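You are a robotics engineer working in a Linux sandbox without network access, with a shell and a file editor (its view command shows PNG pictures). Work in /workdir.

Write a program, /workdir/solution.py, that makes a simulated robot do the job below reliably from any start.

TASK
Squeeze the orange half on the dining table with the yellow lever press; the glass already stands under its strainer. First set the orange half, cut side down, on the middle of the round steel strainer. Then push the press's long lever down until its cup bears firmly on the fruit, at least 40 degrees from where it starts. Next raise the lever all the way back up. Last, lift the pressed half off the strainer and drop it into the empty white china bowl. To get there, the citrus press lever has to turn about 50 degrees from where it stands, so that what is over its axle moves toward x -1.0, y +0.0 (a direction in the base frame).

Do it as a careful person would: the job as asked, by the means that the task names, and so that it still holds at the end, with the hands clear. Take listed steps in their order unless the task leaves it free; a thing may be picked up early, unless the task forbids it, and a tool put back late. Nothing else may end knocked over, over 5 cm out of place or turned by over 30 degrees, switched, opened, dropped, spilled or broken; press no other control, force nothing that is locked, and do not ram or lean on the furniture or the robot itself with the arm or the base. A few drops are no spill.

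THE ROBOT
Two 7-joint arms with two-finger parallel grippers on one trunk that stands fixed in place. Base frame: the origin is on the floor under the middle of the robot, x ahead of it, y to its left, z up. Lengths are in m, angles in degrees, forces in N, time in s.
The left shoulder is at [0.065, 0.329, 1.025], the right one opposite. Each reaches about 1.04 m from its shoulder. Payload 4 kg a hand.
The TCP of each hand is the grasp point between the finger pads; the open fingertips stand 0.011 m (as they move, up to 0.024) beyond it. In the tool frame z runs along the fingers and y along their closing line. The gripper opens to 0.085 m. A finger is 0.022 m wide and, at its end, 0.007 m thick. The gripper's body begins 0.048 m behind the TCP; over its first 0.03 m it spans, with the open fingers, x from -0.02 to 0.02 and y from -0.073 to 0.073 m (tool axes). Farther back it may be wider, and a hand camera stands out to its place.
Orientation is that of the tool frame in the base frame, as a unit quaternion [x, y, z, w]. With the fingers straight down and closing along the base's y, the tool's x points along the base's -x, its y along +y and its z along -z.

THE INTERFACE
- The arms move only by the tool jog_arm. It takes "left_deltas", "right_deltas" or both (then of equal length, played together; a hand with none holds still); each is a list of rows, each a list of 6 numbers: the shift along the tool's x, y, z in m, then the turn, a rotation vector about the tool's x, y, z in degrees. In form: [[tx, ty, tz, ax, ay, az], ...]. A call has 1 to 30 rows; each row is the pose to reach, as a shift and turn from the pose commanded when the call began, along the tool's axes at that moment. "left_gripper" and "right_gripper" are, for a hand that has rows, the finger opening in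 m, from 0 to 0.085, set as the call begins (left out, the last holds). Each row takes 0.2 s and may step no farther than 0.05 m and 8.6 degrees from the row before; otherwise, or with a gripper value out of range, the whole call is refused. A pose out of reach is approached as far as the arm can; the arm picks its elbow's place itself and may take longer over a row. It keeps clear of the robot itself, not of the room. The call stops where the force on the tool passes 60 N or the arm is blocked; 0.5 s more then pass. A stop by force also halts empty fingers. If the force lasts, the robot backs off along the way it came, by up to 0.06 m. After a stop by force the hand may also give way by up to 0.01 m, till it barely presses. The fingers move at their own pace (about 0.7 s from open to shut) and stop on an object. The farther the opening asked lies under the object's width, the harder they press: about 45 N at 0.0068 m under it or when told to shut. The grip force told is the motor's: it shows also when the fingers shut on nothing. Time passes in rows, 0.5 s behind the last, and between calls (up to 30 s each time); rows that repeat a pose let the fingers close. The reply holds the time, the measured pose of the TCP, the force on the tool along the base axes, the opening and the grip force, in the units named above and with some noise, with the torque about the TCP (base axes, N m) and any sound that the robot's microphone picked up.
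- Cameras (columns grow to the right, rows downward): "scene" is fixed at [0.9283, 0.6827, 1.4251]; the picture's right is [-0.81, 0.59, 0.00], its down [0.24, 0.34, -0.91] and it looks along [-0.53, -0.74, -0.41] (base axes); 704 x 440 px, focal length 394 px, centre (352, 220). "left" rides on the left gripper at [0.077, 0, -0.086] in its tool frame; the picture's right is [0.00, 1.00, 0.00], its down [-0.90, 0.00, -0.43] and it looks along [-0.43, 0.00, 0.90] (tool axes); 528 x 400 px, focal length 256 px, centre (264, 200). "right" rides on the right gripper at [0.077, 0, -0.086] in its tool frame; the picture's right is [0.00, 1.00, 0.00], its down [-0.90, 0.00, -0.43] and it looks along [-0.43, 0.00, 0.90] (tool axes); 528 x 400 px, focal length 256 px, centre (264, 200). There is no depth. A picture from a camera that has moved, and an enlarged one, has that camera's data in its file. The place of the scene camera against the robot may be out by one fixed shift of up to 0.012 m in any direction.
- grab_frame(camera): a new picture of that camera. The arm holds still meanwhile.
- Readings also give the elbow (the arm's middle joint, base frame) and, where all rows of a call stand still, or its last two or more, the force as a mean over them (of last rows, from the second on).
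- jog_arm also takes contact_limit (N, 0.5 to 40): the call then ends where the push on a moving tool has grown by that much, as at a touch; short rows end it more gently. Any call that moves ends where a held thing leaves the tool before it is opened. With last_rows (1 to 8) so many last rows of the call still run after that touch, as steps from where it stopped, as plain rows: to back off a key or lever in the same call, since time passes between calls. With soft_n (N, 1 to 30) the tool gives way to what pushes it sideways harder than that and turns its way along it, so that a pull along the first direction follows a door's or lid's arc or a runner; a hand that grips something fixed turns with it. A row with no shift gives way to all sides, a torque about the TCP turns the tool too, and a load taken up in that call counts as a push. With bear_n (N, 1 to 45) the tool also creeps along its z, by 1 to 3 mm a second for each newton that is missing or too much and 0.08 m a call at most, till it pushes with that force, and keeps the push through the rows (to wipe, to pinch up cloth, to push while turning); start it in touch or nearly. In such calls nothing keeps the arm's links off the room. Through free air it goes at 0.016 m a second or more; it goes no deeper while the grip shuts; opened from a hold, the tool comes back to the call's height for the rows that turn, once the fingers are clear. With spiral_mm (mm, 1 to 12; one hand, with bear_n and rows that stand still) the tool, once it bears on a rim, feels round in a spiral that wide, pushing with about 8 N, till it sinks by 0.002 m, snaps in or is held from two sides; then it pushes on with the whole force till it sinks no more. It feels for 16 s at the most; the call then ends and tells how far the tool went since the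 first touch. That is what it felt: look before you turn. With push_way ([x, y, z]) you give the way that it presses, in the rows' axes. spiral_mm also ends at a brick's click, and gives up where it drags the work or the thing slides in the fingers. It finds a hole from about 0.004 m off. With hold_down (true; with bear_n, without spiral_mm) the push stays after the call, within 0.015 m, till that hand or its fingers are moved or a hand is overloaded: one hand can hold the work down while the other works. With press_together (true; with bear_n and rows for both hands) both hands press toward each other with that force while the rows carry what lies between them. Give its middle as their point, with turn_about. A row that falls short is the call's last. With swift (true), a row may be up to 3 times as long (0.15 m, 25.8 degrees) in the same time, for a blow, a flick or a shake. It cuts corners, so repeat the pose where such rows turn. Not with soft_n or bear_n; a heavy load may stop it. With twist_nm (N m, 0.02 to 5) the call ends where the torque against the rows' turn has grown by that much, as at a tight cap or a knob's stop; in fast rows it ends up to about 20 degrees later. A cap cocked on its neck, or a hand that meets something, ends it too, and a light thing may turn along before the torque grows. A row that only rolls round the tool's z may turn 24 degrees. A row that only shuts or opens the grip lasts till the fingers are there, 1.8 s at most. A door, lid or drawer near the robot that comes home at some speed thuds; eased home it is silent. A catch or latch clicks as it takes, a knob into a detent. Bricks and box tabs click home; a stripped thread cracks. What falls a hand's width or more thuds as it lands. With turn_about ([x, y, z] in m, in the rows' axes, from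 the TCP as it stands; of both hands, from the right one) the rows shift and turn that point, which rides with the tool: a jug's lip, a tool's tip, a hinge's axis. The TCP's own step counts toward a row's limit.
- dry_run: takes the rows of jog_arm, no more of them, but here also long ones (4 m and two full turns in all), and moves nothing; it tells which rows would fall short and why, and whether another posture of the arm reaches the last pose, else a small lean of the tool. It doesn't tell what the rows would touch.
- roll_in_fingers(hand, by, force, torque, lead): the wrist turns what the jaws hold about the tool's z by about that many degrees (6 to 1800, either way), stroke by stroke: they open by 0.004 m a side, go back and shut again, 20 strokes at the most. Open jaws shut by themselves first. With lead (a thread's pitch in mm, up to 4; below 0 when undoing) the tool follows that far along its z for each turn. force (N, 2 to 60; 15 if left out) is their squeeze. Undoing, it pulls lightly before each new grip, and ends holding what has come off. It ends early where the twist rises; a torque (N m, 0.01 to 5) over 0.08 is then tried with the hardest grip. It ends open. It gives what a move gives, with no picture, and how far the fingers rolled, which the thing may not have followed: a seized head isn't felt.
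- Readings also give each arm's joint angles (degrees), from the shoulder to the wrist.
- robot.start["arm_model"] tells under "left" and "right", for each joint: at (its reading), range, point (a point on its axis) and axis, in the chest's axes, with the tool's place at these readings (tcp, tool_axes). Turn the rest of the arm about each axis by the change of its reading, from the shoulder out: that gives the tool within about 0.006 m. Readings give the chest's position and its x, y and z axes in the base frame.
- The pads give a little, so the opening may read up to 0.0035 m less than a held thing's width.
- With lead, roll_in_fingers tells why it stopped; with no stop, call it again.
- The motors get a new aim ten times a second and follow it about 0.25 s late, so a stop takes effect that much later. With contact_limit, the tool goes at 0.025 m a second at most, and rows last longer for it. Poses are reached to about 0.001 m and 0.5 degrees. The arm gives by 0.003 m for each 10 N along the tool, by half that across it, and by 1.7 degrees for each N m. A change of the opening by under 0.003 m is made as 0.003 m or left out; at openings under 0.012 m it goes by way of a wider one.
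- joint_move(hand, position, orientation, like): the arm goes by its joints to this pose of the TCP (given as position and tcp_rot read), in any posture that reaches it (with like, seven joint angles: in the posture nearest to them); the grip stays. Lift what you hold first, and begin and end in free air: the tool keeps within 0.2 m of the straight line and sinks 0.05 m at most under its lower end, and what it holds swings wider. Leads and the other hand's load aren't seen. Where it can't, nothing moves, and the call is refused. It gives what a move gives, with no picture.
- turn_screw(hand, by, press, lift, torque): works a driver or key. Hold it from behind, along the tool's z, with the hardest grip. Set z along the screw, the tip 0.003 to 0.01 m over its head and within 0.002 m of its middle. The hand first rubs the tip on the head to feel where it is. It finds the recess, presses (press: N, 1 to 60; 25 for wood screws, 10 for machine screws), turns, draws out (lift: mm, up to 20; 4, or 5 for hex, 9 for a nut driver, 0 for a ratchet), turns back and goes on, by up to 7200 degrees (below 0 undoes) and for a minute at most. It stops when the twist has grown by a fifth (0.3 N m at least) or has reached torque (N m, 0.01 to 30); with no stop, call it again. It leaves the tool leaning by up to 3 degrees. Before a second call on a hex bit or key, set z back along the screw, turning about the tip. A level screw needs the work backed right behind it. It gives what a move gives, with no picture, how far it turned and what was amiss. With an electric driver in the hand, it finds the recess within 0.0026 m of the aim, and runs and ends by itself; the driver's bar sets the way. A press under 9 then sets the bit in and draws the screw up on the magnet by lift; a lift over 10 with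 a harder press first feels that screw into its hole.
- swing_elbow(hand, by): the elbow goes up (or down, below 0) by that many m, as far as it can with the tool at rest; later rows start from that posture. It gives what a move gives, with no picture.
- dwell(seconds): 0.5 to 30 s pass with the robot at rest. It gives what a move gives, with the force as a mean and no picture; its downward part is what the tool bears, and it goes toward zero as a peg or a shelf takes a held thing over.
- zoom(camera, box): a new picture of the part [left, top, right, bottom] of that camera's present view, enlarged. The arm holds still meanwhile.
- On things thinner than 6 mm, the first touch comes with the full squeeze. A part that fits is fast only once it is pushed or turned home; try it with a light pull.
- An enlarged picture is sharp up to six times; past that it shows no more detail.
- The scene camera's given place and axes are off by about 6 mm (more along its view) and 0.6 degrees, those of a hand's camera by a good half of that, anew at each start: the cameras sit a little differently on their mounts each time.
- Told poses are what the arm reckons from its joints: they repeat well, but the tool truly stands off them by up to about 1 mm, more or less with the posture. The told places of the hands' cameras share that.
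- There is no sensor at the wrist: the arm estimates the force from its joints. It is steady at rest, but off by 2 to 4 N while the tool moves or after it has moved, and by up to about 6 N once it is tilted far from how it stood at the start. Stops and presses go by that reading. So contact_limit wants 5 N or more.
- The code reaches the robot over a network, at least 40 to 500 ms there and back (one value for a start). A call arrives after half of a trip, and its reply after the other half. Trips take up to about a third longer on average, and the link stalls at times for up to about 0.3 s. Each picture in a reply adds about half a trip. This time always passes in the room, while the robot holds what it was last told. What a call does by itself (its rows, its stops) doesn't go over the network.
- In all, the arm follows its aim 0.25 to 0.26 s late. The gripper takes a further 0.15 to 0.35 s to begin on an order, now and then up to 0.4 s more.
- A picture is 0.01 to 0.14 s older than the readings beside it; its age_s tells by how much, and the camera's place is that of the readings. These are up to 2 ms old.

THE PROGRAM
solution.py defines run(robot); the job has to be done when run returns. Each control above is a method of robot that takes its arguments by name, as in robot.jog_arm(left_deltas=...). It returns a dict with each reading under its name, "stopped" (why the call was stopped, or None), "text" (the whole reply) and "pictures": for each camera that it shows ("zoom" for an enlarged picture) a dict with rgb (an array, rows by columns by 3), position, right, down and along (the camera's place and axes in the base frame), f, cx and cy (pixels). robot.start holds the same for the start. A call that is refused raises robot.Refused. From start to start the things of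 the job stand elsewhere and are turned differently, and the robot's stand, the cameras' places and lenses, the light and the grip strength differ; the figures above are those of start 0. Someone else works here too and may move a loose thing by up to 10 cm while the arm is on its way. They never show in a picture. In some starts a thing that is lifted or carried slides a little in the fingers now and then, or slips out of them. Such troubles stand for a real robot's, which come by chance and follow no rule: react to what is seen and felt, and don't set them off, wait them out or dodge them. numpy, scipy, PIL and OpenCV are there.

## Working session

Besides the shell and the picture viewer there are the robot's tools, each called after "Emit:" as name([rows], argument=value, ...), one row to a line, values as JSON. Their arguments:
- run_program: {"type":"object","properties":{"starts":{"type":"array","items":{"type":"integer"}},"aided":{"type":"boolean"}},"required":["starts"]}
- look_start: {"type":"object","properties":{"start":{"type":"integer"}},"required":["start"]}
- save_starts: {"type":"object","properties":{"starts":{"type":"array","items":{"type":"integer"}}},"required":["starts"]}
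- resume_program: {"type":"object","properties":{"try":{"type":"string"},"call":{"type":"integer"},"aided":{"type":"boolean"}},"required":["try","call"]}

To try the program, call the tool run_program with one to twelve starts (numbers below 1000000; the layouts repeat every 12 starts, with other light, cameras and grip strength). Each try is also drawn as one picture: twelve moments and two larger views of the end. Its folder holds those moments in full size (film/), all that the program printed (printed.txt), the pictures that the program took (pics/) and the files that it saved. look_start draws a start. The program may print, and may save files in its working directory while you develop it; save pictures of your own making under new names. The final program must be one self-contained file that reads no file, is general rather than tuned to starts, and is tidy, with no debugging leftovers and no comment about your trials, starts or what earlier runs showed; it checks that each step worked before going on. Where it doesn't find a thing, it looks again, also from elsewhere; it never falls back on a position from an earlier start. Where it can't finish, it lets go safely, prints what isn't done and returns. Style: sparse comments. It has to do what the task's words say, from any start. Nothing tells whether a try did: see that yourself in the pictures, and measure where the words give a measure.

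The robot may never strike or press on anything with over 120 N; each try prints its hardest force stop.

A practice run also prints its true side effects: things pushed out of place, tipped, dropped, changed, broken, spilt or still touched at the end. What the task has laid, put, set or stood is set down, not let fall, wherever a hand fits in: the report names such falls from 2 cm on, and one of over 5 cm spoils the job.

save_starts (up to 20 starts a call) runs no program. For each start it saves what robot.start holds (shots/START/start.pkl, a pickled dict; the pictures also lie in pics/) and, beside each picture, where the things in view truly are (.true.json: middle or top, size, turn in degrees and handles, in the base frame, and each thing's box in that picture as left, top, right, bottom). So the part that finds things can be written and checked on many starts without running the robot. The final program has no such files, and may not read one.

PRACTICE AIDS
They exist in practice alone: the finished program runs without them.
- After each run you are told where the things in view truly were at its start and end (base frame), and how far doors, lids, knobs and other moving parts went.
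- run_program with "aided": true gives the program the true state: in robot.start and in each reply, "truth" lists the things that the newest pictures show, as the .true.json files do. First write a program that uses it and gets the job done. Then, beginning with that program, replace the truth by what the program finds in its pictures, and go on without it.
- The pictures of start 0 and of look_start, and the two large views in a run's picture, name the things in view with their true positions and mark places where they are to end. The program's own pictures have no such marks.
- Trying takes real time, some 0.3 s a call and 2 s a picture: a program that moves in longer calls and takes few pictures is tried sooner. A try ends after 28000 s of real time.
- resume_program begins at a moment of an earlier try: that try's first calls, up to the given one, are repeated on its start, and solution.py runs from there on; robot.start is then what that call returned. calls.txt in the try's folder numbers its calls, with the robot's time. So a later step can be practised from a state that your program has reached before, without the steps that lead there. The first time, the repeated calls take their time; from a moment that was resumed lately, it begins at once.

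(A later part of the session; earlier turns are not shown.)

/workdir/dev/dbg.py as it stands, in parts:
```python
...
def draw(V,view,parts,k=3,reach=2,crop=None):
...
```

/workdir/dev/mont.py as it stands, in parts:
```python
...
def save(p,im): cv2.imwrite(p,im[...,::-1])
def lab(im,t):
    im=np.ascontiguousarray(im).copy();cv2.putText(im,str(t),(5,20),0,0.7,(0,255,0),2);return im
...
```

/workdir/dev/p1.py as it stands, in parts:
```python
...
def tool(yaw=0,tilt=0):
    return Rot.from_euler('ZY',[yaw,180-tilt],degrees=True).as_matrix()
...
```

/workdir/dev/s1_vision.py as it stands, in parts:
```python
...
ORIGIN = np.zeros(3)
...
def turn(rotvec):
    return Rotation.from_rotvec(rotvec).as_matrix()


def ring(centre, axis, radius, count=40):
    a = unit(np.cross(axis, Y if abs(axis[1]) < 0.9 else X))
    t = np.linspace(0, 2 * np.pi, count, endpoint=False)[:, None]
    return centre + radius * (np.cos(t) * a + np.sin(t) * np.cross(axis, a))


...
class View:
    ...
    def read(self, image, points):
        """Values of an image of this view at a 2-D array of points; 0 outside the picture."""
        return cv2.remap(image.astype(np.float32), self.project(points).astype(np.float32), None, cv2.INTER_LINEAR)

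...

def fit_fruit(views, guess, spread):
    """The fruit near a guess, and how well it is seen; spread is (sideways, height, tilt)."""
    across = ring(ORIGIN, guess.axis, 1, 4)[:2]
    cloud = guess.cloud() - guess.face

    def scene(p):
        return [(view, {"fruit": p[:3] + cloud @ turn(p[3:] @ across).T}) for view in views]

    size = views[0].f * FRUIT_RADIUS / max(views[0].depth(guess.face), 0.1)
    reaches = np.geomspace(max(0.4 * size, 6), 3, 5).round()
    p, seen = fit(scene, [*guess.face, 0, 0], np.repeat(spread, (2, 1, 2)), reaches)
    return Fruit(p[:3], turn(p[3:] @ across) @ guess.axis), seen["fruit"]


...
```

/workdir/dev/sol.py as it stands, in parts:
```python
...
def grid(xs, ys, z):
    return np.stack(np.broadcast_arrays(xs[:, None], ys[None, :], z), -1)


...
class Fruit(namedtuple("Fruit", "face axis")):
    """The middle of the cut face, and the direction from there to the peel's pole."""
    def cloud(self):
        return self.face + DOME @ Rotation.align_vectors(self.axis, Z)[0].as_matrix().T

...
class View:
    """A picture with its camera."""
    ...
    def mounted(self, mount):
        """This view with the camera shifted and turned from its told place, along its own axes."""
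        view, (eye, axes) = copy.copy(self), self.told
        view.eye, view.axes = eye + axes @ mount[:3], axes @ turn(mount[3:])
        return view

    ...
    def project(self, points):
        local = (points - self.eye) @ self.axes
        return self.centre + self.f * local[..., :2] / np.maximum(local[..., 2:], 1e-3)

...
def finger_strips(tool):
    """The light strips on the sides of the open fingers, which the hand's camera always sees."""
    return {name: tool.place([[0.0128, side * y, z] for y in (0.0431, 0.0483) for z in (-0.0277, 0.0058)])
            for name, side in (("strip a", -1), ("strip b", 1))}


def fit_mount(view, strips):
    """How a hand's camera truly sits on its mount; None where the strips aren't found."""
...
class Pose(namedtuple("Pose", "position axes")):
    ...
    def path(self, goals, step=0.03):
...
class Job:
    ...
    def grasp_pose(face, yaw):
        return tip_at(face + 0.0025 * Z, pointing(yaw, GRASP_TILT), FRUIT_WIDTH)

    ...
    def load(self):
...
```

```bash
cd /workdir; cat dev/s2_job.py
```

```text
# ---------------------------------------------------------------- hands

OPEN, FRUIT_WIDTH = 0.085, 0.066
GRASP_TILT = 45
LEVER_GIVE = np.radians(0.11)  # how far the arm lags on the lever for each newton


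class Trouble(Exception):
    """The job can't go on."""


class Pose(namedtuple("Pose", "position axes")):
    def place(self, points):
        return self.position + np.asarray(points) @ self.axes.T

    def moved(self, shift):
        return Pose(self.position + shift, self.axes)

    def backed(self, distance):
        return self.moved(-distance * self.axes[:, 2])

    def row(self, goal):
        """Shift and turn to the goal, along this pose's axes."""
        rotvec = Rotation.from_matrix(self.axes.T @ goal.axes).as_rotvec(degrees=True)
        return np.concatenate([(goal.position - self.position) @ self.axes, rotvec])

    def gap(self, goal):
        """Distance and angle to the goal."""
        return np.linalg.norm(self.row(goal).reshape(2, 3), axis=1)

    def path(self, goals, step=0.03):
        poses, here = [], self
        for goal in goals:
            row, count = here.row(goal), max(1, int(np.ceil(max(here.gap(goal) / [step, 7]))))
            poses += [Pose(here.place(part[:3]), here.axes @ turn(np.radians(part[3:])))
                      for part in np.linspace(0, row, count + 1)[1:]]
            here = goal
        return poses


def pointing(yaw, tilt):
    """Tool axes with the fingers tilted from straight down toward the heading `yaw`, camera underneath."""
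    return Rotation.from_euler("ZY", [yaw, 180 - tilt], degrees=True).as_matrix()


def tip_at(point, axes, opening):
    """The pose that puts the pads' lowest corners at the point; the pads advance as they close."""
    reach = np.sqrt(0.0571 ** 2 - (opening / 2 - 0.0049) ** 2) - 0.032
    return Pose(point - axes @ [0.011, 0, reach], axes)


def clearance(poses, opening, obstacles):
    """Least distance from the hand, taken as a set of balls, to the obstacle points."""
    balls = [(0, 0, z, 0.047) for z in np.arange(-0.1, -0.32, -0.05)]
    for side in (-1, 1):
        balls += [(0, side * (opening / 2 + 0.002), 0.006, 0.011), (0, side * (opening / 2 + 0.008), -0.022, 0.015),
                  (0, side * 0.052, -0.06, 0.022), (0.077, side * 0.022, -0.086, 0.016)]
    balls, tree = np.array(balls), cKDTree(obstacles)
    return min((tree.query(pose.place(balls[:, :3]))[0] - balls[:, 3]).min() for pose in poses)


class Link:
    """The robot with its latest readings."""

    def __init__(self, robot):
        self.robot, self.readings = robot, dict(robot.start)

    def call(self, control, **arguments):
        reply = getattr(self.robot, control)(**arguments)
        self.readings.update(reply)
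        return reply


class Hand:
    def __init__(self, link, name):
        self.link, self.name = link, name
        self.mount = np.zeros(6)
        self.aim = self.pose

    def reading(self, key):
        return np.array(self.link.readings[f"{self.name}_{key}"])

    @property
    def pose(self):
        return Pose(self.reading("position"), Rotation.from_quat(self.reading("tcp_rot")).as_matrix())

    @property
    def opening(self):
        return float(self.reading("gripper_width"))

    def holds(self, thinnest, widest):
        return thinnest < self.opening < widest and self.reading("grasp_force") > 3

    def look(self):
        return View(self.link.call("grab_frame", camera=self.name)["pictures"][self.name]).mounted(self.mount)

    def rows(self, poses):
        return {f"{self.name}_deltas": [self.aim.row(pose).tolist() for pose in poses]}

    def play(self, poses, loaded=False, **options):
        """Run through the poses; False if stopped. Under load the commanded pose stays ahead of the measured one."""
        for start in range(0, len(poses), 30):
            part = poses[start:start + 30]
            stopped = self.link.call("jog_arm", **self.rows(part), **options)["stopped"]
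            lag = 0.004 + 0.0007 * np.linalg.norm(self.reading("force"))
            followed = loaded and not stopped and self.pose.gap(part[-1])[0] < lag
            self.aim = part[-1] if followed else self.pose
            if stopped:
                return False
        return True

    def go(self, *goals, step=0.03, **options):
        """Move through the goals; True once the last one is reached."""
        for _ in range(3):
            if not self.play(self.aim.path(goals, step) + [goals[-1]], **options):
                return False
            distance, angle = self.pose.gap(goals[-1])
            if distance < 0.002 and angle < 1.5:
                return True
            goals = goals[-1:]
        return distance < 0.005 and angle < 3

    def feel(self, goal, force=7):
        """Move slowly toward the goal, stopping at a touch; returns the distance that is left."""
        self.play(self.aim.path([goal], 0.004), contact_limit=force)
        return self.pose.gap(goal)[0]

    def grip(self, opening):
        self.play([self.aim] * 4, loaded=True, **{f"{self.name}_gripper": opening})

    def reaches(self, *goals):
        return "fall short" not in self.link.robot.dry_run(**self.rows(goals))["text"]

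    def go_elbow_out(self, goal):
        """Reach the goal in a posture whose wrist has room to turn toward the middle."""
        joints = self.reading("joint angles")
        if joints[6] > 0 and self.go(goal):
            return
        like = [-85, 47, -140, 113, 48, 82, 138] if joints[0] < 0 else [95, -47, 40, 113, 48, 82, 138]
        self.link.call("joint_move", hand=self.name, position=goal.position.tolist(),
                       orientation=Rotation.from_matrix(goal.axes).as_quat().tolist(), like=like)
        self.aim = self.pose


# ---------------------------------------------------------------- the job

class Job:
    def __init__(self, robot):
        self.link = Link(robot)
        self.hands = [Hand(self.link, name) for name in ("left", "right")]
        self.carrier, self.worker = self.hands
        self.side = 1  # the carrier's side of the press
        self.press = self.bowl = self.fruit = self.lever_top = None
        self.spoilt_yaws = []
        self.todo = ["set the orange half on the strainer", "push the lever down", "raise the lever",
                     "put the pressed half into the bowl"]

    def do(self):
        self.survey()
        self.load()
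        self.squeeze()
        self.unload()

    # Looking

    def calibrate(self, hand):
        view = View(self.link.robot.start["pictures"][hand.name])
        for tilt in (15, 30, 45):
            strips = finger_strips(hand.pose)
            mount = fit_mount(view, strips)
            if mount is not None:
                hand.mount = mount
                return view, strips
            hand.grip(OPEN)
            hand.go(Pose(hand.pose.position, pointing(0, tilt)))
            view = hand.look()
        return view, {}

    def survey(self):
        """Find the press, fruit and bowl, and refine both cameras' mounts on the press."""
        fingers = [self.calibrate(hand) for hand in self.hands]
        homes = [hand.pose.position for hand in self.hands]
        for inward, yaw, tilt in ((0.05, 15, 30), (0.15, 0, 40), (0, -20, 25)):
            for hand, home, side in zip(self.hands, homes, (1, -1)):
                hand.go_elbow_out(Pose(home - side * inward * Y, pointing(-side * yaw, tilt)))
            views = [hand.look() for hand in self.hands]
            self.press = find_press(views)
            if self.press:
                break
        else:
            raise Trouble("the press was not found")

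        self.fruit = find_fruit(views[:1], self.places()) or find_fruit(views[1:], self.places())
        for view in views[::-1]:
            self.note_bowl(view)
        landmark = self.fruit.face if self.fruit else self.bowl
        if landmark is not None and self.press.local(landmark)[1] < 0:
            self.side, (self.worker, self.carrier) = -1, self.hands

        self.travel(self.worker, self.watch_pose())
        shots = [*zip(self.hands, views), (self.worker, self.worker.look())]

        def scene(p):
            mounts, parts = dict(zip(self.hands, p[5:].reshape(2, 6))), Press(p[:5]).parts()
            return ([(view.mounted(mounts[hand]), strips) for hand, (view, strips) in zip(self.hands, fingers)]
                    + [(view.mounted(mounts[hand]), parts) for hand, view in shots])

        guess = np.concatenate([self.press.pose] + [hand.mount for hand in self.hands])
        p, seen = fit(scene, guess, [0.01, 0.01, 0.01, 0.05, 0.05] + [0.004] * 12, (6, 4, 3, 3))
        if seen["base"] > 0.5:
            self.press = Press(p[:5])
            for hand, mount in zip(self.hands, p[5:].reshape(2, 6)):
                hand.mount = mount
        self.lever_top = self.press.elevation

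    def note_bowl(self, view):
        bowl = find_bowl(view, self.press.table)
        if bowl is not None:
            self.bowl = bowl
        return bowl is not None

    def measure_press(self):
        """Measure the press and its lever afresh with both cameras; returns their views."""
        views = [self.carrier.look(), self.worker.look()]
        for _ in range(3):
            fits = []
            for elevation in [self.press.elevation, *np.radians(np.arange(0, 61, 5))]:
                guess = Press([*self.press.pose[:4], elevation])
                press, seen = fit_press(views, guess, [0.01, 0.01, 0.002, 0.05, 0.05], (10, 6, 4, 3))
                fits.append((seen["rod"] + seen["handle"] + seen["cup"], seen["base"], press))
                if fits[0][0] > 1.2 and fits[0][1] > 0.5:
                    break
            _, base_seen, press = max(fits, key=lambda f: f[0] + f[1])
            if base_seen > 0.45:
                self.press = press
                return views
            self.travel(self.carrier, self.lookouts()[0])
            self.press = find_press([self.carrier.look(), self.worker.look()]) or self.press
            self.travel(self.worker, self.watch_pose())
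            self.travel(self.carrier, self.front_pose())
            views = [self.carrier.look(), self.worker.look()]
        raise Trouble("the press can't be made out")

    def places(self):
        """Where the fruit could rest: on the table, the base plate or the strainer."""
        spots = grid(np.arange(0.3, 1.05, 0.007), np.arange(-0.7, 0.7, 0.007), 0).reshape(-1, 3)
        spots[:, 2] = self.press.floor(spots)
        beside_glass = np.linalg.norm((spots - self.press.origin)[:, :2], axis=1) > 0.06
        return np.vstack([spots[beside_glass], patch(self.press.strainer, 0.028, 0.004).reshape(-1, 3)])

    def search(self):
        """Find the fruit from where the hands are, or else from one lookout after another."""
        for pose in [None, *self.lookouts()]:
            if pose:
                self.travel(self.carrier, pose)
            views = [self.carrier.look(), self.worker.look()]
            self.note_bowl(views[0])
            for view in views:
                self.fruit = find_fruit([view], self.places())
                if self.fruit:
                    return
        raise Trouble("the orange half was not found")

    def on_strainer(self):
        return self.fruit.face[2] > self.press.strainer[2] - 0.04

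    def in_bowl(self):
        return self.bowl is not None and np.linalg.norm((self.fruit.face - self.bowl)[:2]) < BOWL_RADIUS - 0.03

    # Poses and routes

    def heading(self, yaw=0):
        return np.degrees(self.press.yaw) + self.side * yaw

    def by_press(self, x, y, z):
        return self.press.place([x, self.side * y, z])

    def lookouts(self):
        return [Pose(self.by_press(x, y, z), pointing(self.heading(yaw), tilt)) for x, y, z, yaw, tilt in (
            (-0.26, 0.18, 0.32, -10, 25), (-0.26, 0.02, 0.30, -10, 20), (-0.24, 0.40, 0.32, 0, 25),
            (-0.05, 0.25, 0.34, -25, 15))]

    def front_pose(self):
        return self.grasp_pose(self.press.strainer, self.heading()).backed(0.08).moved(-0.06 * self.press.axes[:, 0])

    def watch_pose(self):
        """The worker waits beside the press, with all of it in its camera's view."""
        z = self.press.axes @ unit(np.array([0.4, self.side, -0.1]))
        x = self.side * unit(np.cross(Z, z))
        return Pose(self.by_press(-0.12, -0.24, 0.24), np.column_stack([x, np.cross(z, x), z]))

    @staticmethod
    def grasp_pose(face, yaw):
        return tip_at(face + 0.0025 * Z, pointing(yaw, GRASP_TILT), FRUIT_WIDTH)

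    def handle_pose(self, elevation):
        along, up = (self.press.axes @ v for v in Press.lever_axes(elevation))
        y, z = self.side * up, unit(self.side * self.press.axes[:, 1] - 0.27 * along)
        return Pose(self.press.place(PIVOT) + HANDLE_GRIP * along, np.column_stack([np.cross(y, z), y, z]))

    def obstacles(self, above=-np.inf):
        points = self.press.surface()
        if self.bowl is not None:
            points = np.vstack([points, lathe(self.bowl, Z, [(0, 0.06), (0.05, 0.085), (BOWL_HEIGHT + 0.004, 0.101)], 4)])
        return points[points[:, 2] > above]

    def travel(self, hand, goal, **options):
        """Go to the goal, straight if that is clear, else over or in front of what is in the way."""
        here, obstacles = hand.aim, self.obstacles()
        high = max(here.position[2], goal.position[2], self.press.table + 0.16)
        lifted = [pose.moved((high - pose.position[2]) * Z) for pose in (here, goal)]
        fronts = [pose.moved(min(0, -0.15 - self.press.local(pose.position)[0]) * self.press.axes[:, 0]) for pose in lifted]
        routes = [[goal], [*lifted, goal], [lifted[0], *fronts, lifted[1], goal], [here.backed(0.08), *fronts, goal]]
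        enough = min(0.025, clearance([here, goal], hand.opening, obstacles) - 0.002)
        route = max(routes, key=lambda r: min(enough, clearance(here.path(r, 0.015), hand.opening, obstacles)))
        return hand.go(*route, **options)

    # Handling the fruit

    def carrying(self):
        return self.carrier.holds(0.05, 0.078)

    def close_on_fruit(self):
        for opening in (0.059, 0.055):
            self.carrier.grip(opening)
            if self.carrier.reading("grasp_force") > 16:
                break
        return self.carrying()

    def choose_grasp(self):
        """The heading and pose of a grasp on the lying fruit that is in reach and clear of other things."""
        obstacles = self.obstacles(above=self.press.floor(self.fruit.face) + 0.004)
        options = []
        for yaw in (0, 15, -15, 30, -30, 45, -45, 60, -60, 80):
            grasp = self.grasp_pose(self.fruit.face, self.heading(yaw))
            way = [grasp.moved(0.05 * Z), grasp]
            if yaw in self.spoilt_yaws or not self.carrier.reaches(*way, grasp.moved(0.03 * unit(SHOULDER - grasp.position))):
                continue
            options.append((clearance(way, OPEN, obstacles), yaw))
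            if options[-1][0] > 0.012:
                break
        if not options:
            raise Trouble("the orange half is out of reach")
        return max(options)[1]

    def pick_from_table(self):
        hand = self.carrier
        yaw = None
        for _ in range(6):
            aimed_at = self.fruit
            if yaw is None:
                spot = aimed_at.face - 0.06 * self.press.axes[:, 0]
                self.travel(hand, Pose(spot + 0.18 * Z, pointing(self.heading(), 25)))
                view = hand.look()
                self.note_bowl(view)
            else:
                if not self.travel(hand, self.grasp_pose(aimed_at.face, self.heading(yaw)).moved(0.05 * Z)):
                    self.spoilt_yaws.append(yaw)
                    return False
                view = hand.look()
            self.fruit = find_fruit([view], self.places())
            if not self.fruit:
                return False
            moved = np.linalg.norm(self.fruit.face - aimed_at.face)
            if yaw is not None and moved < 0.01:
                break
            yaw = self.choose_grasp() if moved < 0.04 else None
        else:
            return False
        grasp = self.grasp_pose(self.fruit.face, self.heading(yaw))
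        hand.go(grasp.moved(0.03 * Z))
        if hand.feel(grasp) < 0.005 and self.close_on_fruit():
            self.spoilt_yaws = []
            hand.go(grasp.moved(0.05 * Z), step=0.012)
        else:
            self.spoilt_yaws.append(yaw)
            hand.grip(OPEN)
            hand.go(grasp.moved(0.06 * Z))
        return self.carrying()

    def pick_from_strainer(self):
        hand = self.carrier
        self.travel(hand, self.front_pose())
        hand.grip(0.08)
        hand.go(self.grasp_pose(self.fruit.face, self.heading()).backed(0.06))
        fruit, seen = fit_fruit([hand.look(), self.worker.look()], self.fruit, (0.01, 0.002, 0.02))
        if seen > 0.4:
            self.fruit = fruit
        grasp = self.grasp_pose(self.fruit.face, self.heading())
        hand.go(grasp.backed(0.035))
        if hand.feel(grasp) > 0.008 or not self.close_on_fruit():
            hand.grip(0.08)
        hand.go(hand.aim.moved(0.004 * Z), grasp.backed(0.06), step=0.01)
        hand.go(self.front_pose())
        return self.carrying()

    def pick(self):
        return self.pick_from_strainer() if self.on_strainer() else self.pick_from_table()

    def held_fruit(self, views):
        """Where the fruit sits in the carrier's fingers."""
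        tool = self.carrier.pose
        nominal = self.grasp_pose(ORIGIN, 0)
        to_tool = tool.axes @ nominal.axes.T
        guess = Fruit(tool.position - to_tool @ nominal.position, to_tool @ Z)
        fruit, seen = fit_fruit(views, guess, (0.008, 0.008, 0.3))
        return fruit if seen > 0.4 else guess

    def set_on_strainer(self):
        """Carry the held fruit to the strainer and set it down; ends early if it slips."""
        hand = self.carrier
        self.travel(hand, self.front_pose(), step=0.025)
        if not self.carrying():
            return
        views = self.measure_press()
        for back in (0.05, 0.008):
            fruit = self.held_fruit(views)
            rest = Pose(hand.pose.position + self.press.strainer - fruit.face, pointing(self.heading(), GRASP_TILT))
            sag = FRUIT_RADIUS * np.sin(np.radians(fruit.tilt))
            goal = rest.backed(back) if back > 0.01 else rest.moved((back + sag) * Z)
            hand.go(goal, step=0.012)
            if not self.carrying():
                return
            views = [hand.look()]
        for force in (5, 7, 9):
            if hand.feel(rest.moved(-0.005 * Z), force) < 0.008 or not self.carrying():
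                break
        hand.grip(0.08)
        hand.go(hand.aim.moved(0.002 * Z), rest.backed(0.06), step=0.012)

    def set_in_bowl(self):
        """Carry the held fruit to the bowl and lower it in; ends early if it slips."""
        hand = self.carrier
        lookouts = self.lookouts()
        for _ in range(7):
            aimed_at = self.bowl
            if aimed_at is None:
                if not lookouts:
                    raise Trouble("the bowl was not found")
                pose = lookouts.pop(0)
            else:
                pose = Pose(aimed_at - 0.11 * self.press.axes[:, 0] + 0.25 * Z, pointing(self.heading(), 35))
            self.travel(hand, pose, step=0.025)
            if not self.carrying():
                return
            if not self.note_bowl(hand.look()):
                self.bowl = None
                continue
            aimed_at = self.bowl
            over = Pose(self.bowl + 0.16 * Z, pointing(self.heading(), 12))
            self.travel(hand, over, step=0.025)
            if not self.carrying():
                return
            if self.note_bowl(hand.look()) and np.linalg.norm(self.bowl - aimed_at) < 0.02:
                break
        else:
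            raise Trouble("the bowl can't be made out")
        hand.go(Pose(self.bowl + 0.095 * Z, over.axes), step=0.02)
        bottom = Pose(self.bowl + 0.022 * Z, over.axes)
        for force in (5, 7, 9):
            if not self.carrying() or hand.feel(bottom, force) < 0.022:
                break
        hand.grip(OPEN)
        hand.go(Pose(self.bowl + 0.16 * Z, over.axes), step=0.02)
        self.travel(hand, Pose(self.bowl - 0.07 * self.press.axes[:, 0] + 0.28 * Z, pointing(self.heading(), 10)))

    def load(self):
        for _ in range(10):
            if not self.fruit:
                self.search()
            if self.on_strainer() and self.fruit.tilt < 20 and np.linalg.norm(self.press.local(self.fruit.face)[:2]) < 0.007:
                self.todo.pop(0)
                return
            if self.fruit.tilt > 60:
                raise Trouble("the orange half lies cut side up")
            if self.pick():
                self.set_on_strainer()
            self.carrier.grip(OPEN)
            self.travel(self.carrier, self.front_pose() if self.carrier.pose.position[2] > self.press.strainer[2] else self.lookouts()[0])
            self.fruit = None
        raise Trouble("the orange half would not stay on the strainer's middle")

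    def unload(self):
        for _ in range(10):
            self.search()
            if self.in_bowl():
                self.todo.pop(0)
                return
            if self.pick():
                self.set_in_bowl()
            self.carrier.grip(OPEN)
        raise Trouble("the pressed half could not be brought to the bowl")

    # Working the lever

    def steady_press(self):
        """Bear down on the base plate's front, since a stiff lever would tip the press."""
        hand = self.carrier
        obstacles = np.vstack([self.obstacles(above=self.press.table + 0.03), self.press.place(np.vstack(self.press.lever(0, 12)))])
        options = [tip_at(self.by_press(-0.125, y, BASE_TOP), pointing(self.heading(yaw), tilt), 0)
                   for y, yaw, tilt in ((0.045, -40, 32), (0.04, -25, 40), (0.025, -15, 45))]
        rest = max(options, key=lambda pose: min(0.02, clearance([pose, pose.backed(0.1)], 0, obstacles)))
        self.travel(hand, rest.backed(0.15))
        hand.grip(0)
        hand.go(rest.moved(0.012 * Z))
        hand.feel(rest.moved(-0.008 * Z))
        self.bear_down()

    def bear_down(self):
        hand = self.carrier
        for _ in range(4):
            missing = 28 - hand.reading("force")[2]
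            if abs(missing) < 5:
                break
            hand.play(hand.aim.path([hand.aim.moved(-0.0003 * missing * Z)], 0.003), loaded=True)

    def lever_state(self, pose=None):
        """The lever's elevation by the worker's place, and how hard the lever pushes up on it."""
        x, _, z = self.press.local((pose or self.worker.pose).position) - PIVOT
        elevation = np.arctan2(z, -x)
        return elevation, self.worker.reading("force") @ self.press.axes @ Press.lever_axes(elevation)[1]

    def swing(self, elevation):
        """Lead the handle along its arc; False if the grip on it is lost."""
        hand = self.worker
        for _ in range(4):
            start = self.lever_state(hand.aim)[0]
            arc = np.linspace(start, elevation, int(abs(elevation - start) / np.radians(1.8)) + 2)[1:]
            if hand.play(hand.aim.path([self.handle_pose(e) for e in arc]), loaded=True):
                break
            hand.grip(0)
            if not hand.holds(0.015, 0.04):
                return False
            self.carrier.aim = self.carrier.pose if self.carrier.reading("force")[2] < 10 else self.carrier.aim
            self.bear_down()
        return hand.holds(0.015, 0.04)

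    def grip_handle(self):
        hand = self.worker
        self.travel(hand, self.handle_pose(self.press.elevation).backed(0.11))
        press, seen = fit_press([hand.look()], self.press, [0.003, 0.003, 0.001, 0.01, 0.02])
        if seen["handle"] > 0.3:
            self.press = press
        grasp = self.handle_pose(self.press.elevation)
        hand.go(grasp.backed(0.05))
        hand.feel(grasp)
        hand.grip(0)
        return hand.holds(0.015, 0.04)

    def push_down(self):
        """Lower the lever till its cup bears firmly on the fruit, and hold it there."""
        if not self.swing(self.lever_top - np.radians(42)):
            return False
        friction = self.lever_state()[1]
        wanted = min(friction + 28, 46)
        for _ in range(20):
            elevation, force = self.lever_state()
            if force > wanted - 3:
                break
            if not self.swing(self.lever_state(self.worker.aim)[0] - LEVER_GIVE * (wanted - force)):
                return False
        self.link.call("dwell", seconds=2.5)
        elevation, force = self.lever_state()
        return self.lever_top - elevation > np.radians(45) and force > min(friction + 12, 38)

    def raise_lever(self):
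        if not self.swing(self.lever_top - np.radians(8)):
            return
        friction = -self.lever_state()[1]
        for _ in range(8):
            elevation, force = self.lever_state()
            missing = self.lever_top + np.radians(0.6) - elevation
            if missing < np.radians(0.3) or -force > friction + 8:
                break
            if not self.swing(self.lever_state(self.worker.aim)[0] + missing):
                return

    def release_press(self):
        worker, carrier = self.worker, self.carrier
        worker.play(worker.aim.path([worker.pose], 0.004), loaded=True)
        worker.grip(OPEN)
        worker.go(worker.pose.backed(0.11), step=0.02)
        carrier.go(carrier.pose.moved(0.012 * Z), step=0.005)
        carrier.go(carrier.pose.backed(0.14))
        carrier.grip(OPEN)
        self.travel(worker, self.watch_pose())
        self.travel(carrier, self.front_pose())

    def squeeze(self):
        pressed = False
        for _ in range(4):
            self.measure_press()
            if pressed and self.press.elevation > self.lever_top - np.radians(2):
                self.todo.pop(0)
                return
            self.steady_press()
            if self.grip_handle():
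                if not pressed and self.push_down():
                    pressed = True
                    self.todo.pop(0)
                self.raise_lever()
            self.release_press()
        raise Trouble("the lever could not be worked")

    def let_go(self):
        pass


SHOULDER = np.array([0.06, 0.33, 1.025])


def run(robot):
    job = Job(robot)
    try:
        job.do()
    except (Trouble, robot.Refused) as problem:
        job.let_go()
        print(f"Stopped, as {problem}. Not done: {'; '.join(job.todo)}.")
```

```bash
cd /workdir; cat dev/wrap.py; cat dev/build.sh; cat dev/dbg.py; cat dev/showlog.py; cat dev/mont.py; cat dev/truth.py; ls runs dev
```

```text
# ==== dev only
import pickle, time, sys, traceback
_run = run
np.set_printoptions(precision=3, suppress=True, linewidth=200)
class Spy:
    def __init__(s, robot):
        s.r = robot; s.start = robot.start; s.Refused = robot.Refused; s.log = []; s.T = {}; s.last = dict(robot.start); s.f = open('trace.txt', 'w'); s.n = 0
        s.note(robot.start)
        for c, p in robot.start['pictures'].items(): s.log.append(('start', c, p, {k: v for k, v in s.last.items() if k != 'pictures'}, dict(s.T)))
    def note(s, rep): s.T.update({t['name']: t for t in rep.get('truth', [])})
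    def say(s, *a): print(*a, file=s.f, flush=True)
    def where(s):
        f = sys._getframe(2); out = []
        while f:
            if isinstance(f.f_locals.get('self'), Job) and f.f_code.co_name not in ('do', '<listcomp>'): out.append(f.f_code.co_name)
            f = f.f_back
        return '<'.join(out[:2])
    def __getattr__(s, name):
        fn = getattr(s.r, name)
        def call(**kw):
            rep = fn(**kw); s.n += 1; w = s.where()
            if name == 'dry_run':
                if 'short' in rep['text']: s.say(s.n, '   dry', rep['text'][:110])
                return rep
            s.note(rep); s.last.update(rep); L = s.last
            if name in ('grab_frame', 'zoom'):
                c = kw['camera']; s.log.append((w, c, rep['pictures'][c if name == 'grab_frame' else 'zoom'], {k: v for k, v in L.items() if k != 'pictures'}, dict(s.T)))
                s.say(s.n, '   pic', len(s.log) - 1, c, w)
            else:
                h = kw.get('hand') or ('left' if 'left_deltas' in kw else 'right')
                o = 'right' if h == 'left' else 'left'
                s.say(s.n, L['t'], h[0], w, len(kw.get(h + '_deltas', [])), L[h + '_position'], 'F', L[h + '_force'], 'w', L[h + '_gripper_width'], L[h + '_grasp_force'], 'q', np.round(L[h + '_joint angles']).astype(int).tolist(),
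                      ('oF', L[o + '_force']) if 'swing' in w else '', (rep.get('stopped') or '')[:90], rep.get('heard', ''))
            return rep
        return call
def run(robot):
    spy = Spy(robot); g = globals()
    def hook(name, show):
        fn = g[name]
        def wrapped(*a, **k):
            t = time.process_time(); out = fn(*a, **k)
            if isinstance(sys._getframe(1).f_locals.get('self'), Job): spy.say('      ', name, show(out), '%.2fs' % (time.process_time() - t))
            return out
        g[name] = wrapped
    def sp(p):
        if p is None: return None
        T = spy.T.get('citrus press strainer'); l = spy.T.get('citrus press lever', {})
        return p.strainer, np.degrees(p.pose[3:]).round(1), 'err', T and ((p.strainer - T['top']) * 1000).round(1), l.get('now')
    def sf(f):
        if f is None: return None
        T = spy.T.get('orange half')
        return f.face, round(float(f.tilt), 1), 'err', T and (((f.face + 0.016 * f.axis - T['centre']) * 1000).round(1), T['tilt'])
    sq = lambda d: {str(k): round(float(v), 2) for k, v in d.items() if k}
    hook('find_press', sp); hook('fit_press', lambda o: (sp(o[0]), sq(o[1]))); hook('find_fruit', sf); hook('fit_fruit', lambda o: (sf(o[0]), round(float(o[1]), 2)))
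    hook('find_bowl', lambda b: (b, spy.T.get('china bowl', {}).get('centre'))); hook('fit_mount', lambda m: m if m is None else (m * 1000).round(1))
    hook('fit', lambda o: (sp(Press(o[0][:5])), (o[0][5:] * 1000).round(1), sq(o[1])))
    ls = Job.lever_state
    def lever_state(self, pose=None):
        out = ls(self, pose)
        if pose is None: spy.say('       lever %.1f force %.1f' % (60 - np.degrees(out[0]), out[1]))
        return out
    Job.lever_state = lever_state
    try: _run(spy)
    finally: pickle.dump(spy.log, open('log.pkl', 'wb'))
cd /workdir; cat dev/s1_vision.py dev/s2_job.py > dev/sol.py
if [ "$1" = clean ]; then cp dev/sol.py solution.py; else cat dev/sol.py dev/wrap.py > solution.py; fi
python -c "import ast;ast.parse(open('solution.py').read())"; wc -l dev/sol.py
import sys; sys.path.insert(0,'/workdir/dev')
from mont import *
def draw(V,view,parts,k=3,reach=2,crop=None):
    im=cv2.resize(view.rgb.astype(np.uint8),None,fx=k,fy=k,interpolation=cv2.INTER_CUBIC)
    for c,col in parts:
        if view.depth(c).min()<0.02: continue
        o=V.Outline(view,c);off,st=o.edges(col,reach)
        for p,n,f,s in zip(o.pixels,o.normals,off,st):
            a=(p+.5)*k;b=(p+f*n+.5)*k
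            if abs(a).max()>1e4: continue
            cv2.circle(im,(int(a[0]),int(a[1])),2 if k>2 else 1,(0,255,0) if s>10 and abs(f)<1.3 else (0,0,255),-1)
            if s>10: cv2.circle(im,(int(b[0]),int(b[1])),1,(255,0,0),-1)
    if crop: im=im[crop[1]*k:crop[3]*k,crop[0]*k:crop[2]*k]
    return im
import sys,pickle
from mont import *
L=pickle.load(open(sys.argv[1]+'/log.pkl','rb'))
idx=[int(a) for a in sys.argv[3:]] or range(len(L))
for k in idx: print(k,L[k][0],L[k][1],L[k][2]['rgb'].shape,L[k][2]['f'],L[k][2]['cx'],L[k][2]['cy'])
save('/workdir/v/a.png',grid([lab(L[k][2]['rgb'],k) for k in idx],int(sys.argv[2])))
import sys,pickle,numpy as np,cv2
def load(i): return pickle.load(open(f'/workdir/shots/{i}/start.pkl','rb'))
def grid(ims,n):
    h=max(i.shape[0] for i in ims);w=max(i.shape[1] for i in ims)
    rows=(len(ims)+n-1)//n
    o=np.zeros((h*rows,w*n,3),np.uint8)
    for k,i in enumerate(ims): o[k//n*h:k//n*h+i.shape[0],k%n*w:k%n*w+i.shape[1]]=i
    return o
def save(p,im): cv2.imwrite(p,im[...,::-1])
def lab(im,t):
    im=np.ascontiguousarray(im).copy();cv2.putText(im,str(t),(5,20),0,0.7,(0,255,0),2);return im
if __name__=='__main__':
    save('v/a.png',grid([lab(load(i)['pictures']['scene']['rgb'],i) for i in range(6)],2))
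    save('v/b.png',grid([lab(load(i)['pictures']['scene']['rgb'],i) for i in range(6,12)],2))
import json,glob
def truth(i):
    d={}
    for f in glob.glob(f'/workdir/shots/{i}/pics/*.true.json'):
        for t in json.load(open(f))['things']:
            d[t['name']]={k:v for k,v in t.items() if k!='box'}
    return d
if __name__=='__main__':
    from mont import load
    for i in range(20):
        d=truth(i);s=load(i)
        print('---',i,s['left_position'],s['right_position'],s['chest position'],s['pictures']['scene']['position'],s['pictures']['scene']['f'],s['pictures']['left']['f'])
        for k,v in sorted(d.items()):
            if 'lever' in k: print('  L',v['centre'],v['handles'],v['axis'],v['pivot'],v['now'],v['shut_open'])
            elif 'strainer' in k: print('  S',v['top'],v['size'],v['yaw'])
            elif i<12 or 'orange' in k: print('  ',k,v['centre'],v['size'],v['foot_top_z'],v['tilt'])
dev:
build.sh
bundle.pkl
bundle.py
c1.py
c2.py
c3.py
c4.py
dbg.py
e1.py
e2.py
e3.py
e4.py
e5.py
e5a.py
kin.py
lib.py
m1.py
mont.py
p1.py
s1_vision.py
s2_job.py
showlog.py
sol.py
t1.py
t2.py
t3.py
truth.py
vis.py
wrap.py

runs:
002_start1
003_start0
004_start0
005_start1
005_start2
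005_start3
005_start4
005_start5
005_start6
005_start7
005_start8
006_start4
007_start4
008_start4
009_start1
009_start2
009_start3
009_start9
010_start3
011_start1
```

```bash
cd /workdir; grep -n "pic\|fit_fruit\|find_fruit" runs/011_start1/trace.txt | sed 's/array//g; s/np.float64//g' | cut -c1-200
```

```text
5:3    pic 3 left survey
6:4    pic 4 right survey
8:       find_fruit (([0.5  , 0.176, 0.792]), 0.1, 'err', (([ 0.5, -1.5,  1.6]), 0)) 0.07s
12:6    pic 5 right survey
14:7 23.9 l travel<pick_from_table 8 [0.4396, 0.1766, 0.9714] F [0.7, 0.6, -1.4] w 0.0851 0.0 q [-30, 22, -78, 120, 56, 50, 100]   
15:8    pic 6 left pick_from_table<pick
17:       find_fruit (([0.499, 0.177, 0.79 ]), 0.2, 'err', (([ 0.3, -0.3, -0.2]), 0)) 0.04s
18:10 26.3 l travel<pick_from_table 6 [0.4949, 0.1764, 0.863] F [1.5, -1.2, -0.8] w 0.0851 0.1 q [-2, 42, -52, 139, 120, 63, 36]   
19:11    pic 7 left pick_from_table<pick
20:       find_fruit (([0.5  , 0.177, 0.79 ]), 0.1, 'err', (([ 0.7, -0.3,  0.4]), 0)) 0.03s
21:12 27.5 l pick_from_table<pick 2 [0.4944, 0.1772, 0.8428] F [1.7, -0.5, -0.6] w 0.0851 0.0 q [0, 46, -50, 140, 124, 66, 33]   
22:13 29.7 l pick_from_table<pick 8 [0.4954, 0.1769, 0.8129] F [2.4, -0.2, 0.4] w 0.0851 0.1 q [2, 53, -47, 140, 128, 71, 29]   
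23:14 32.2 l close_on_fruit<pick_from_table 4 [0.4959, 0.1773, 0.8132] F [2.2, 0.3, 0.9] w 0.0651 25.1 q [2, 52, -47, 140, 128, 71, 29]   
24:15 34.0 l pick_from_table<pick 6 [0.4954, 0.176, 0.8635] F [1.5, -0.7, -2.5] w 0.0651 24.8 q [-1, 42, -51, 138, 120, 62, 36]   
26:17    pic 8 left measure_press<set_on_strainer
27:18    pic 9 right measure_press<set_on_strainer
29:       fit_fruit ((([ 0.569, -0.07 ,  1.016]), 4.5, 'err', (([ 5. , -0.6,  0.1]), 0)), 0.69) 0.01s
31:20    pic 10 left set_on_strainer<load
32:       fit_fruit ((([ 0.644, -0.069,  0.995]), 4.3, 'err', (([ 5.6, -0.1, -0.3]), 0)), 0.8) 0.01s
34:22    pic 11 left set_on_strainer<load
40:28    pic 12 left search<load
41:29    pic 13 right search<load
43:       find_fruit (([ 0.672, -0.07 ,  0.96 ]), 0.1, 'err', (([-1.3,  0.1,  0.4]), 0)) 0.13s
44:30 52.0 l travel<pick_from_strainer 2 [0.5582, -0.0699, 1.0386] F [1.2, -0.9, -1.0] w 0.0851 0.1 q [24, 40, -56, 85, 81, 73, 82]   
45:31 53.6 l pick_from_strainer<pick 4 [0.5584, -0.0696, 1.0383] F [1.2, 0.6, -0.8] w 0.0801 0.1 q [24, 40, -55, 85, 81, 73, 82]   
46:32 55.0 l pick_from_strainer<pick 4 [0.6247, -0.0691, 1.0252] F [2.2, -2.0, 0.3] w 0.0801 0.0 q [22, 45, -52, 77, 83, 69, 89]   
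47:33    pic 14 left pick_from_strainer<pick
48:34    pic 15 right pick_from_strainer<pick
49:       fit_fruit ((([ 0.671, -0.07 ,  0.961]), 1.3, 'err', (([-2.3,  0.4,  0.7]), 0)), 0.63) 0.01s
50:35 56.2 l pick_from_strainer<pick 2 [0.6409, -0.0698, 1.0089] F [1.8, -1.4, -0.4] w 0.0801 0.1 q [21, 48, -53, 76, 85, 68, 89]   
51:36 58.6 l pick_from_strainer<pick 9 [0.6669, -0.0705, 0.9833] F [0.7, -2.1, -0.9] w 0.0801 0.1 q [21, 51, -51, 74, 87, 66, 89]   
52:37 60.9 l close_on_fruit<pick_from_strainer 4 [0.6664, -0.0707, 0.9835] F [0.9, -2.0, -0.6] w 0.0651 24.2 q [21, 51, -51, 74, 87, 66, 89]   
53:38 63.1 l pick_from_strainer<pick 8 [0.6232, -0.0699, 1.0266] F [1.6, -1.4, -2.4] w 0.0651 24.2 q [22, 46, -54, 77, 83, 70, 89]   
54:39 64.5 l pick_from_strainer<pick 4 [0.5587, -0.0687, 1.0384] F [2.3, -1.0, -2.6] w 0.0651 24.6 q [24, 40, -55, 86, 82, 73, 82]   
56:41    pic 16 left measure_press<set_on_strainer
57:42    pic 17 right measure_press<set_on_strainer
59:       fit_fruit ((([ 0.572, -0.07 ,  1.016]), 4.6, 'err', (([ 5.7, -0.5,  0.8]), 0)), 0.67) 0.01s
61:44    pic 18 left set_on_strainer<load
62:       fit_fruit ((([ 0.644, -0.07 ,  0.996]), 4.8, 'err', (([ 5.5, -0.6,  0. ]), 0)), 0.81) 0.01s
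64:46    pic 19 left set_on_strainer<load
70:52    pic 20 left search<load
71:53    pic 21 right search<load
73:       find_fruit (([ 0.672, -0.072,  0.961]), 0.4, 'err', (([-0.7,  0.2,  0.6]), 0)) 0.03s
74:54    pic 22 left measure_press<squeeze
75:55    pic 23 right measure_press<squeeze
85:64    pic 24 right grip_handle<squeeze
125:89    pic 25 left measure_press<squeeze
126:90    pic 26 right measure_press<squeeze
128:91    pic 27 left search<unload
129:92    pic 28 right search<unload
131:       find_fruit (([ 0.675, -0.072,  0.959]), 0.8, 'err', (([ 2.7, -0. , -0.4]), 0)) 0.13s
132:93 144.8 l travel<pick_from_strainer 2 [0.558, -0.07, 1.0392] F [0.9, -1.7, -0.7] w 0.0851 0.1 q [25, 39, -52, 85, 79, 71, 82]   
133:94 146.4 l pick_from_strainer<pick 4 [0.5579, -0.0702, 1.0394] F [1.0, -1.8, -0.7] w 0.0801 0.1 q [25, 39, -52, 85, 79, 71, 82]   
134:95 147.8 l pick_from_strainer<pick 4 [0.6287, -0.0724, 1.0241] F [2.7, -2.5, -0.8] w 0.0801 0.1 q [23, 45, -51, 77, 82, 68, 90]   
135:96    pic 29 left pick_from_strainer<pick
136:97    pic 30 right pick_from_strainer<pick
137:       fit_fruit ((([ 0.672, -0.072,  0.959]), 2.4, 'err', (([-0.5,  1.1,  0. ]), 0)), 0.62) 0.01s
138:98 149.1 l pick_from_strainer<pick 2 [0.642, -0.0713, 1.006] F [0.6, -2.9, 0.2] w 0.0801 0.0 q [23, 47, -49, 76, 83, 66, 89]   
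139:99 151.5 l pick_from_strainer<pick 9 [0.6688, -0.0717, 0.9819] F [0.3, -1.1, 1.2] w 0.0801 0.1 q [22, 51, -49, 74, 86, 65, 89]   
140:100 153.8 l close_on_fruit<pick_from_strainer 4 [0.6678, -0.0717, 0.983] F [0.8, -1.4, 3.3] w 0.0651 27.6 q [22, 51, -49, 74, 86, 65, 89]   
141:101 155.9 l pick_from_strainer<pick 8 [0.6242, -0.0707, 1.0242] F [1.9, -0.1, -0.2] w 0.0651 27.9 q [23, 44, -51, 78, 82, 68, 89]   
142:102 157.3 l pick_from_strainer<pick 4 [0.5584, -0.0698, 1.0396] F [1.6, -1.3, 0.1] w 0.0651 26.9 q [25, 39, -53, 85, 80, 71, 82]   
144:104    pic 31 left set_in_bowl<unload
147:106    pic 32 left set_in_bowl<unload
155:113    pic 33 left search<unload
156:114    pic 34 right search<unload
158:       find_fruit (([0.676, 0.255, 0.788]), 0.4, 'err', (([ 2.8,  0.4, -4.8]), 0)) 0.04s
```

```bash
cd /workdir; cat > dev/t4.py <<'E'
import sys,pickle; sys.path.insert(0,'/workdir/dev')
from dbg import *
import sol as V
np.set_printoptions(precision=4,suppress=True)
L=pickle.load(open('runs/011_start1/log.pkl','rb'))
def pose(r,h): return V.Pose(np.array(r[h+'_position']),V.Rotation.from_quat(r[h+'_tcp_rot']).as_matrix())
m={}
for n,c,p,r,T in L[:3]:
    if c!='scene': m[c]=V.fit_mount(V.View(p),V.finger_strips(pose(r,c)))
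ims=[]
for k in (8,9,10,11,14,15):
    n,c,p,r,T=L[k]; v=V.View(p).mounted(m[c]); t=T['orange half']
    f=V.Fruit(np.array(t['centre'])-0.016*V.Z,V.Z)
    print(k,c,t['centre'],t['size'],t['tilt'],r['left_position'])
    px=v.project(f.face).astype(int)
    x0,y0=max(px[0]-130,0),max(px[1]-130,0)
    ims.append(lab(draw(V,v,[(f.cloud(),V.ORANGENESS)],2,3,(x0,y0,x0+260,y0+240)),k))
save('v/a.png',grid(ims,3))
E
python dev/t4.py
```

```text
8 left [0.562, -0.069, 1.032] [0.072, 0.072, 0.032] 0 [0.5568, -0.0707, 1.0388]
9 right [0.563, -0.069, 1.032] [0.072, 0.072, 0.032] 0 [0.5568, -0.0707, 1.0388]
10 left [0.637, -0.069, 1.011] [0.072, 0.072, 0.032] 0 [0.6322, -0.0695, 1.0178]
11 left [0.673, -0.07, 0.986] [0.072, 0.072, 0.032] 0 [0.6682, -0.0701, 0.9933]
14 left [0.673, -0.07, 0.976] [0.072, 0.072, 0.032] 0 [0.6247, -0.0691, 1.0252]
15 right [0.673, -0.07, 0.976] [0.072, 0.072, 0.032] 0 [0.6247, -0.0691, 1.0252]
```

View /workdir/v/a.png

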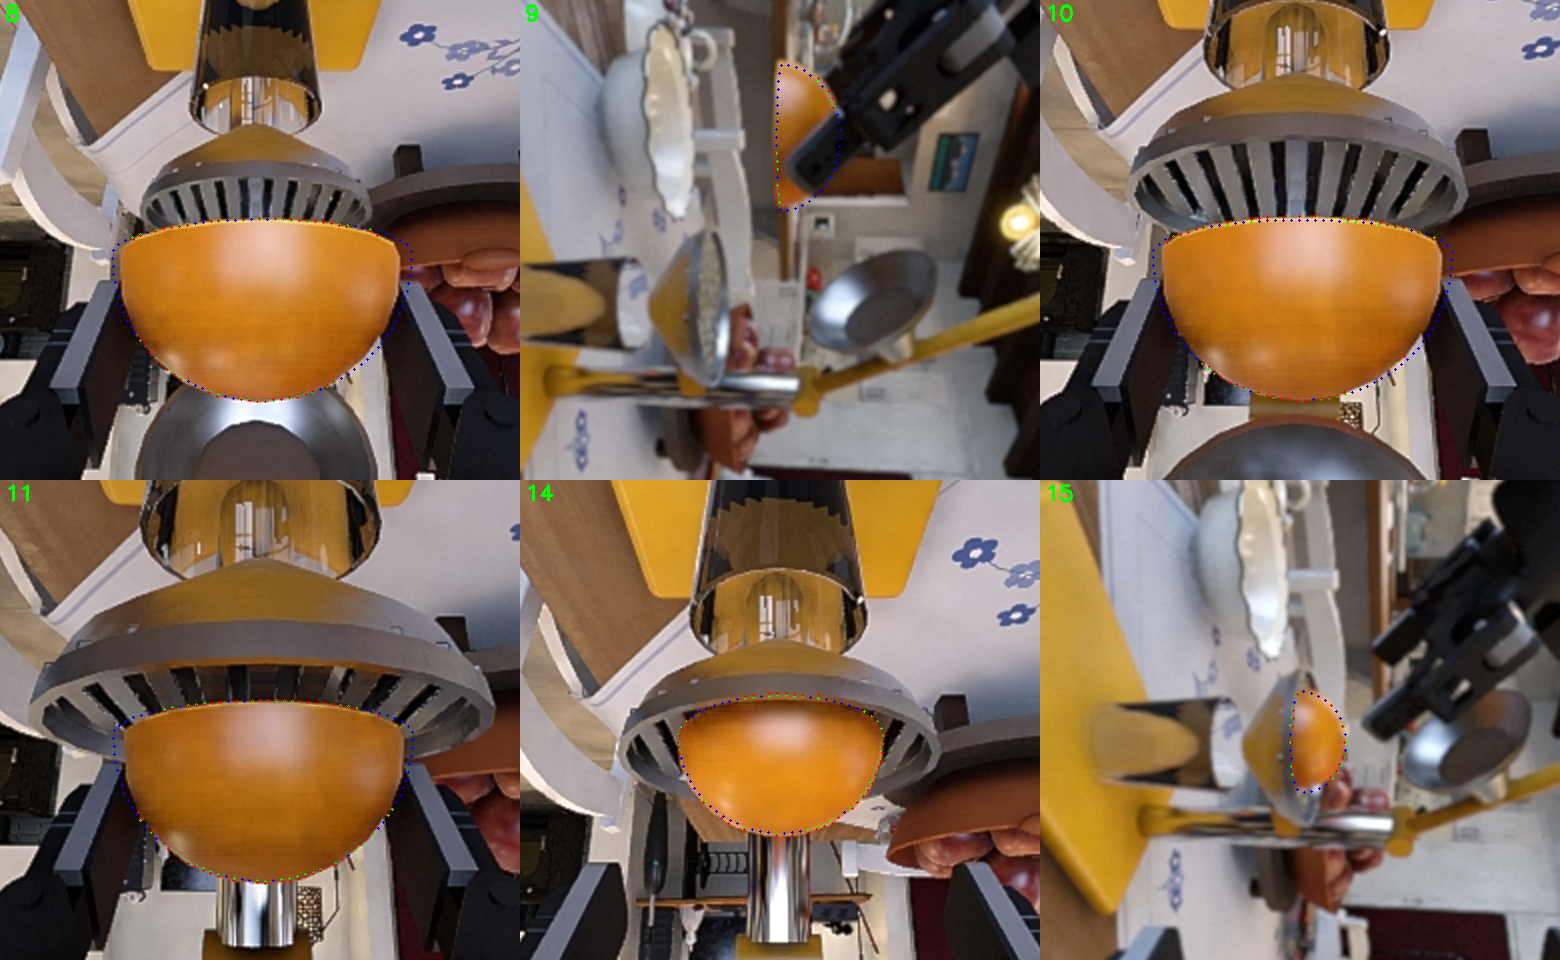

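```bash
cd /workdir; python - <<'E'
import re
p='dev/s1_vision.py'; s=open(p).read()
s=s.replace('''def fit_fruit(views, guess, spread):
    """The fruit near a guess, and how well it is seen; spread is (sideways, height, tilt)."""
    across = ring(ORIGIN, guess.axis, 1, 4)[:2]
    cloud = guess.cloud() - guess.face

    def scene(p):
        return [(view, {"fruit": p[:3] + cloud @ turn(p[3:] @ across).T}) for view in views]
''','''def fit_fruit(views, guess, spread, pinched=ORIGIN):
    """The fruit near a guess, and how well it is seen.

    spread is (sideways, height, tilt); pinched is the closing line of fingers that squash the fruit.
    """
    across = ring(ORIGIN, guess.axis, 1, 4)[:2]
    cloud = guess.cloud() - guess.face
    squash = np.eye(3) - 0.06 * np.outer(pinched, pinched)

    def scene(p):
        return [(view, {"fruit": p[:3] + cloud @ turn(p[3:] @ across).T @ squash}) for view in views]
''')
open(p,'w').write(s)
E
sh dev/build.sh
cat > dev/t4.py <<'E'
import sys,pickle; sys.path.insert(0,'/workdir/dev')
from dbg import *
import sol as V
np.set_printoptions(precision=4,suppress=True)
L=pickle.load(open('runs/011_start1/log.pkl','rb'))
def pose(r,h): return V.Pose(np.array(r[h+'_position']),V.Rotation.from_quat(r[h+'_tcp_rot']).as_matrix())
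m={}
for n,c,p,r,T in L[:3]:
    if c!='scene': m[c]=V.fit_mount(V.View(p),V.finger_strips(pose(r,c)))
for ks in ((8,),(9,),(8,9),(10,),(11,),(16,),(17,),(16,17),(18,),(19,)):
    vs=[V.View(L[k][2]).mounted(m[L[k][1]]) for k in ks]
    n,c,p,r,T=L[ks[-1]]; t=T['orange half']; tool=pose(r,'left')
    nominal=V.Job.grasp_pose(V.ORIGIN,0); R=tool.axes@nominal.axes.T
    g=V.Fruit(tool.position-R@nominal.position,R@V.Z)
    out=[]
    for q in (0.04,0.06,0.08):
        f,seen=V.fit_fruit(vs,g,(0.008,0.008,0.3),tool.axes[:,1]*np.sqrt(q/0.06))
        out.append((((f.face+0.016*f.axis-t['centre'])*1000).round(1),round(f.tilt,1),round(seen,2)))
    print(ks,((g.face+0.016*g.axis-t['centre'])*1000).round(1),*out)
E
python dev/t4.py | sed 's/array//g; s/np.float64//g'
```

```text
1011 dev/sol.py
(8,) [-0.5 -1.7 -0. ] (([ 1.4, -0.6,  0.4]), (1.9), (0.85)) (([-0.3, -0.7,  0.5]), (1.1), (0.8)) (([-2.5, -0.8,  0.5]), (0.4), (0.71))
(9,) [-1.5 -1.7 -0. ] (([-3.2, -1.1, -0.8]), (1.7), (0.64)) (([-3.4, -1.8, -0.7]), (1.7), (0.64)) (([-3.8, -3.6, -0.9]), (1.1), (0.58))
(8, 9) [-1.5 -1.7 -0. ] (([ 0.2, -0.6,  0.3]), (1.6), (0.62)) (([-1.8, -0.6,  0.4]), (0.5), (0.63)) (([-2.6, -0.7,  0.5]), (0.3), (0.6))
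(10,) [-0.1 -0.5 -0. ] (([ 1.4, -0.3, -0. ]), (2.0), (0.82)) (([-0.3, -0.3,  0. ]), (1.1), (0.83)) (([-2.1, -0.4,  0.1]), (0.5), (0.76))
(11,) [-0.  -0.1  0.5] (([1.8, 0.1, 0.7]), (2.5), (0.84)) (([-0.1, -0. ,  0.8]), (1.5), (0.79)) (([-2.5, -0.1,  0.7]), (0.5), (0.79))
(16,) [-1.9  0.6  0.4] (([1.2, 0.4, 0.2]), (2.1), (0.84)) (([-0.9,  0.4,  0.3]), (1.0), (0.83)) (([-2.5,  0.4,  0.3]), (0.1), (0.8))
(17,) [-1.9 -0.4  1.4] (([-3. , -2.3, -0. ]), (1.6), (0.57)) (([-2.9, -2.1,  0. ]), (1.8), (0.59)) (([-3. , -2.5,  0. ]), (1.8), (0.61))
(16, 17) [-1.9 -0.4  1.4] (([ 0.7, -0.6,  1.1]), (1.7), (0.65)) (([-1.6, -0.6,  1.1]), (0.4), (0.66)) (([-1.9, -0.7,  1.3]), (0.5), (0.58))
(18,) [-1.8 -0.7  0.1] (([ 0.9, -0.7,  0.3]), (2.3), (0.78)) (([-0.8, -0.7,  0.4]), (1.4), (0.73)) (([-2.9, -0.8,  0.3]), (0.4), (0.78))
(19,) [-2.2 -0.4  0.8] (([ 0.8, -0.4,  1. ]), (2.1), (0.83)) (([-0.8, -0.4,  1. ]), (1.2), (0.75)) (([-3. , -0.4,  0.9]), (0.3), (0.74))
```

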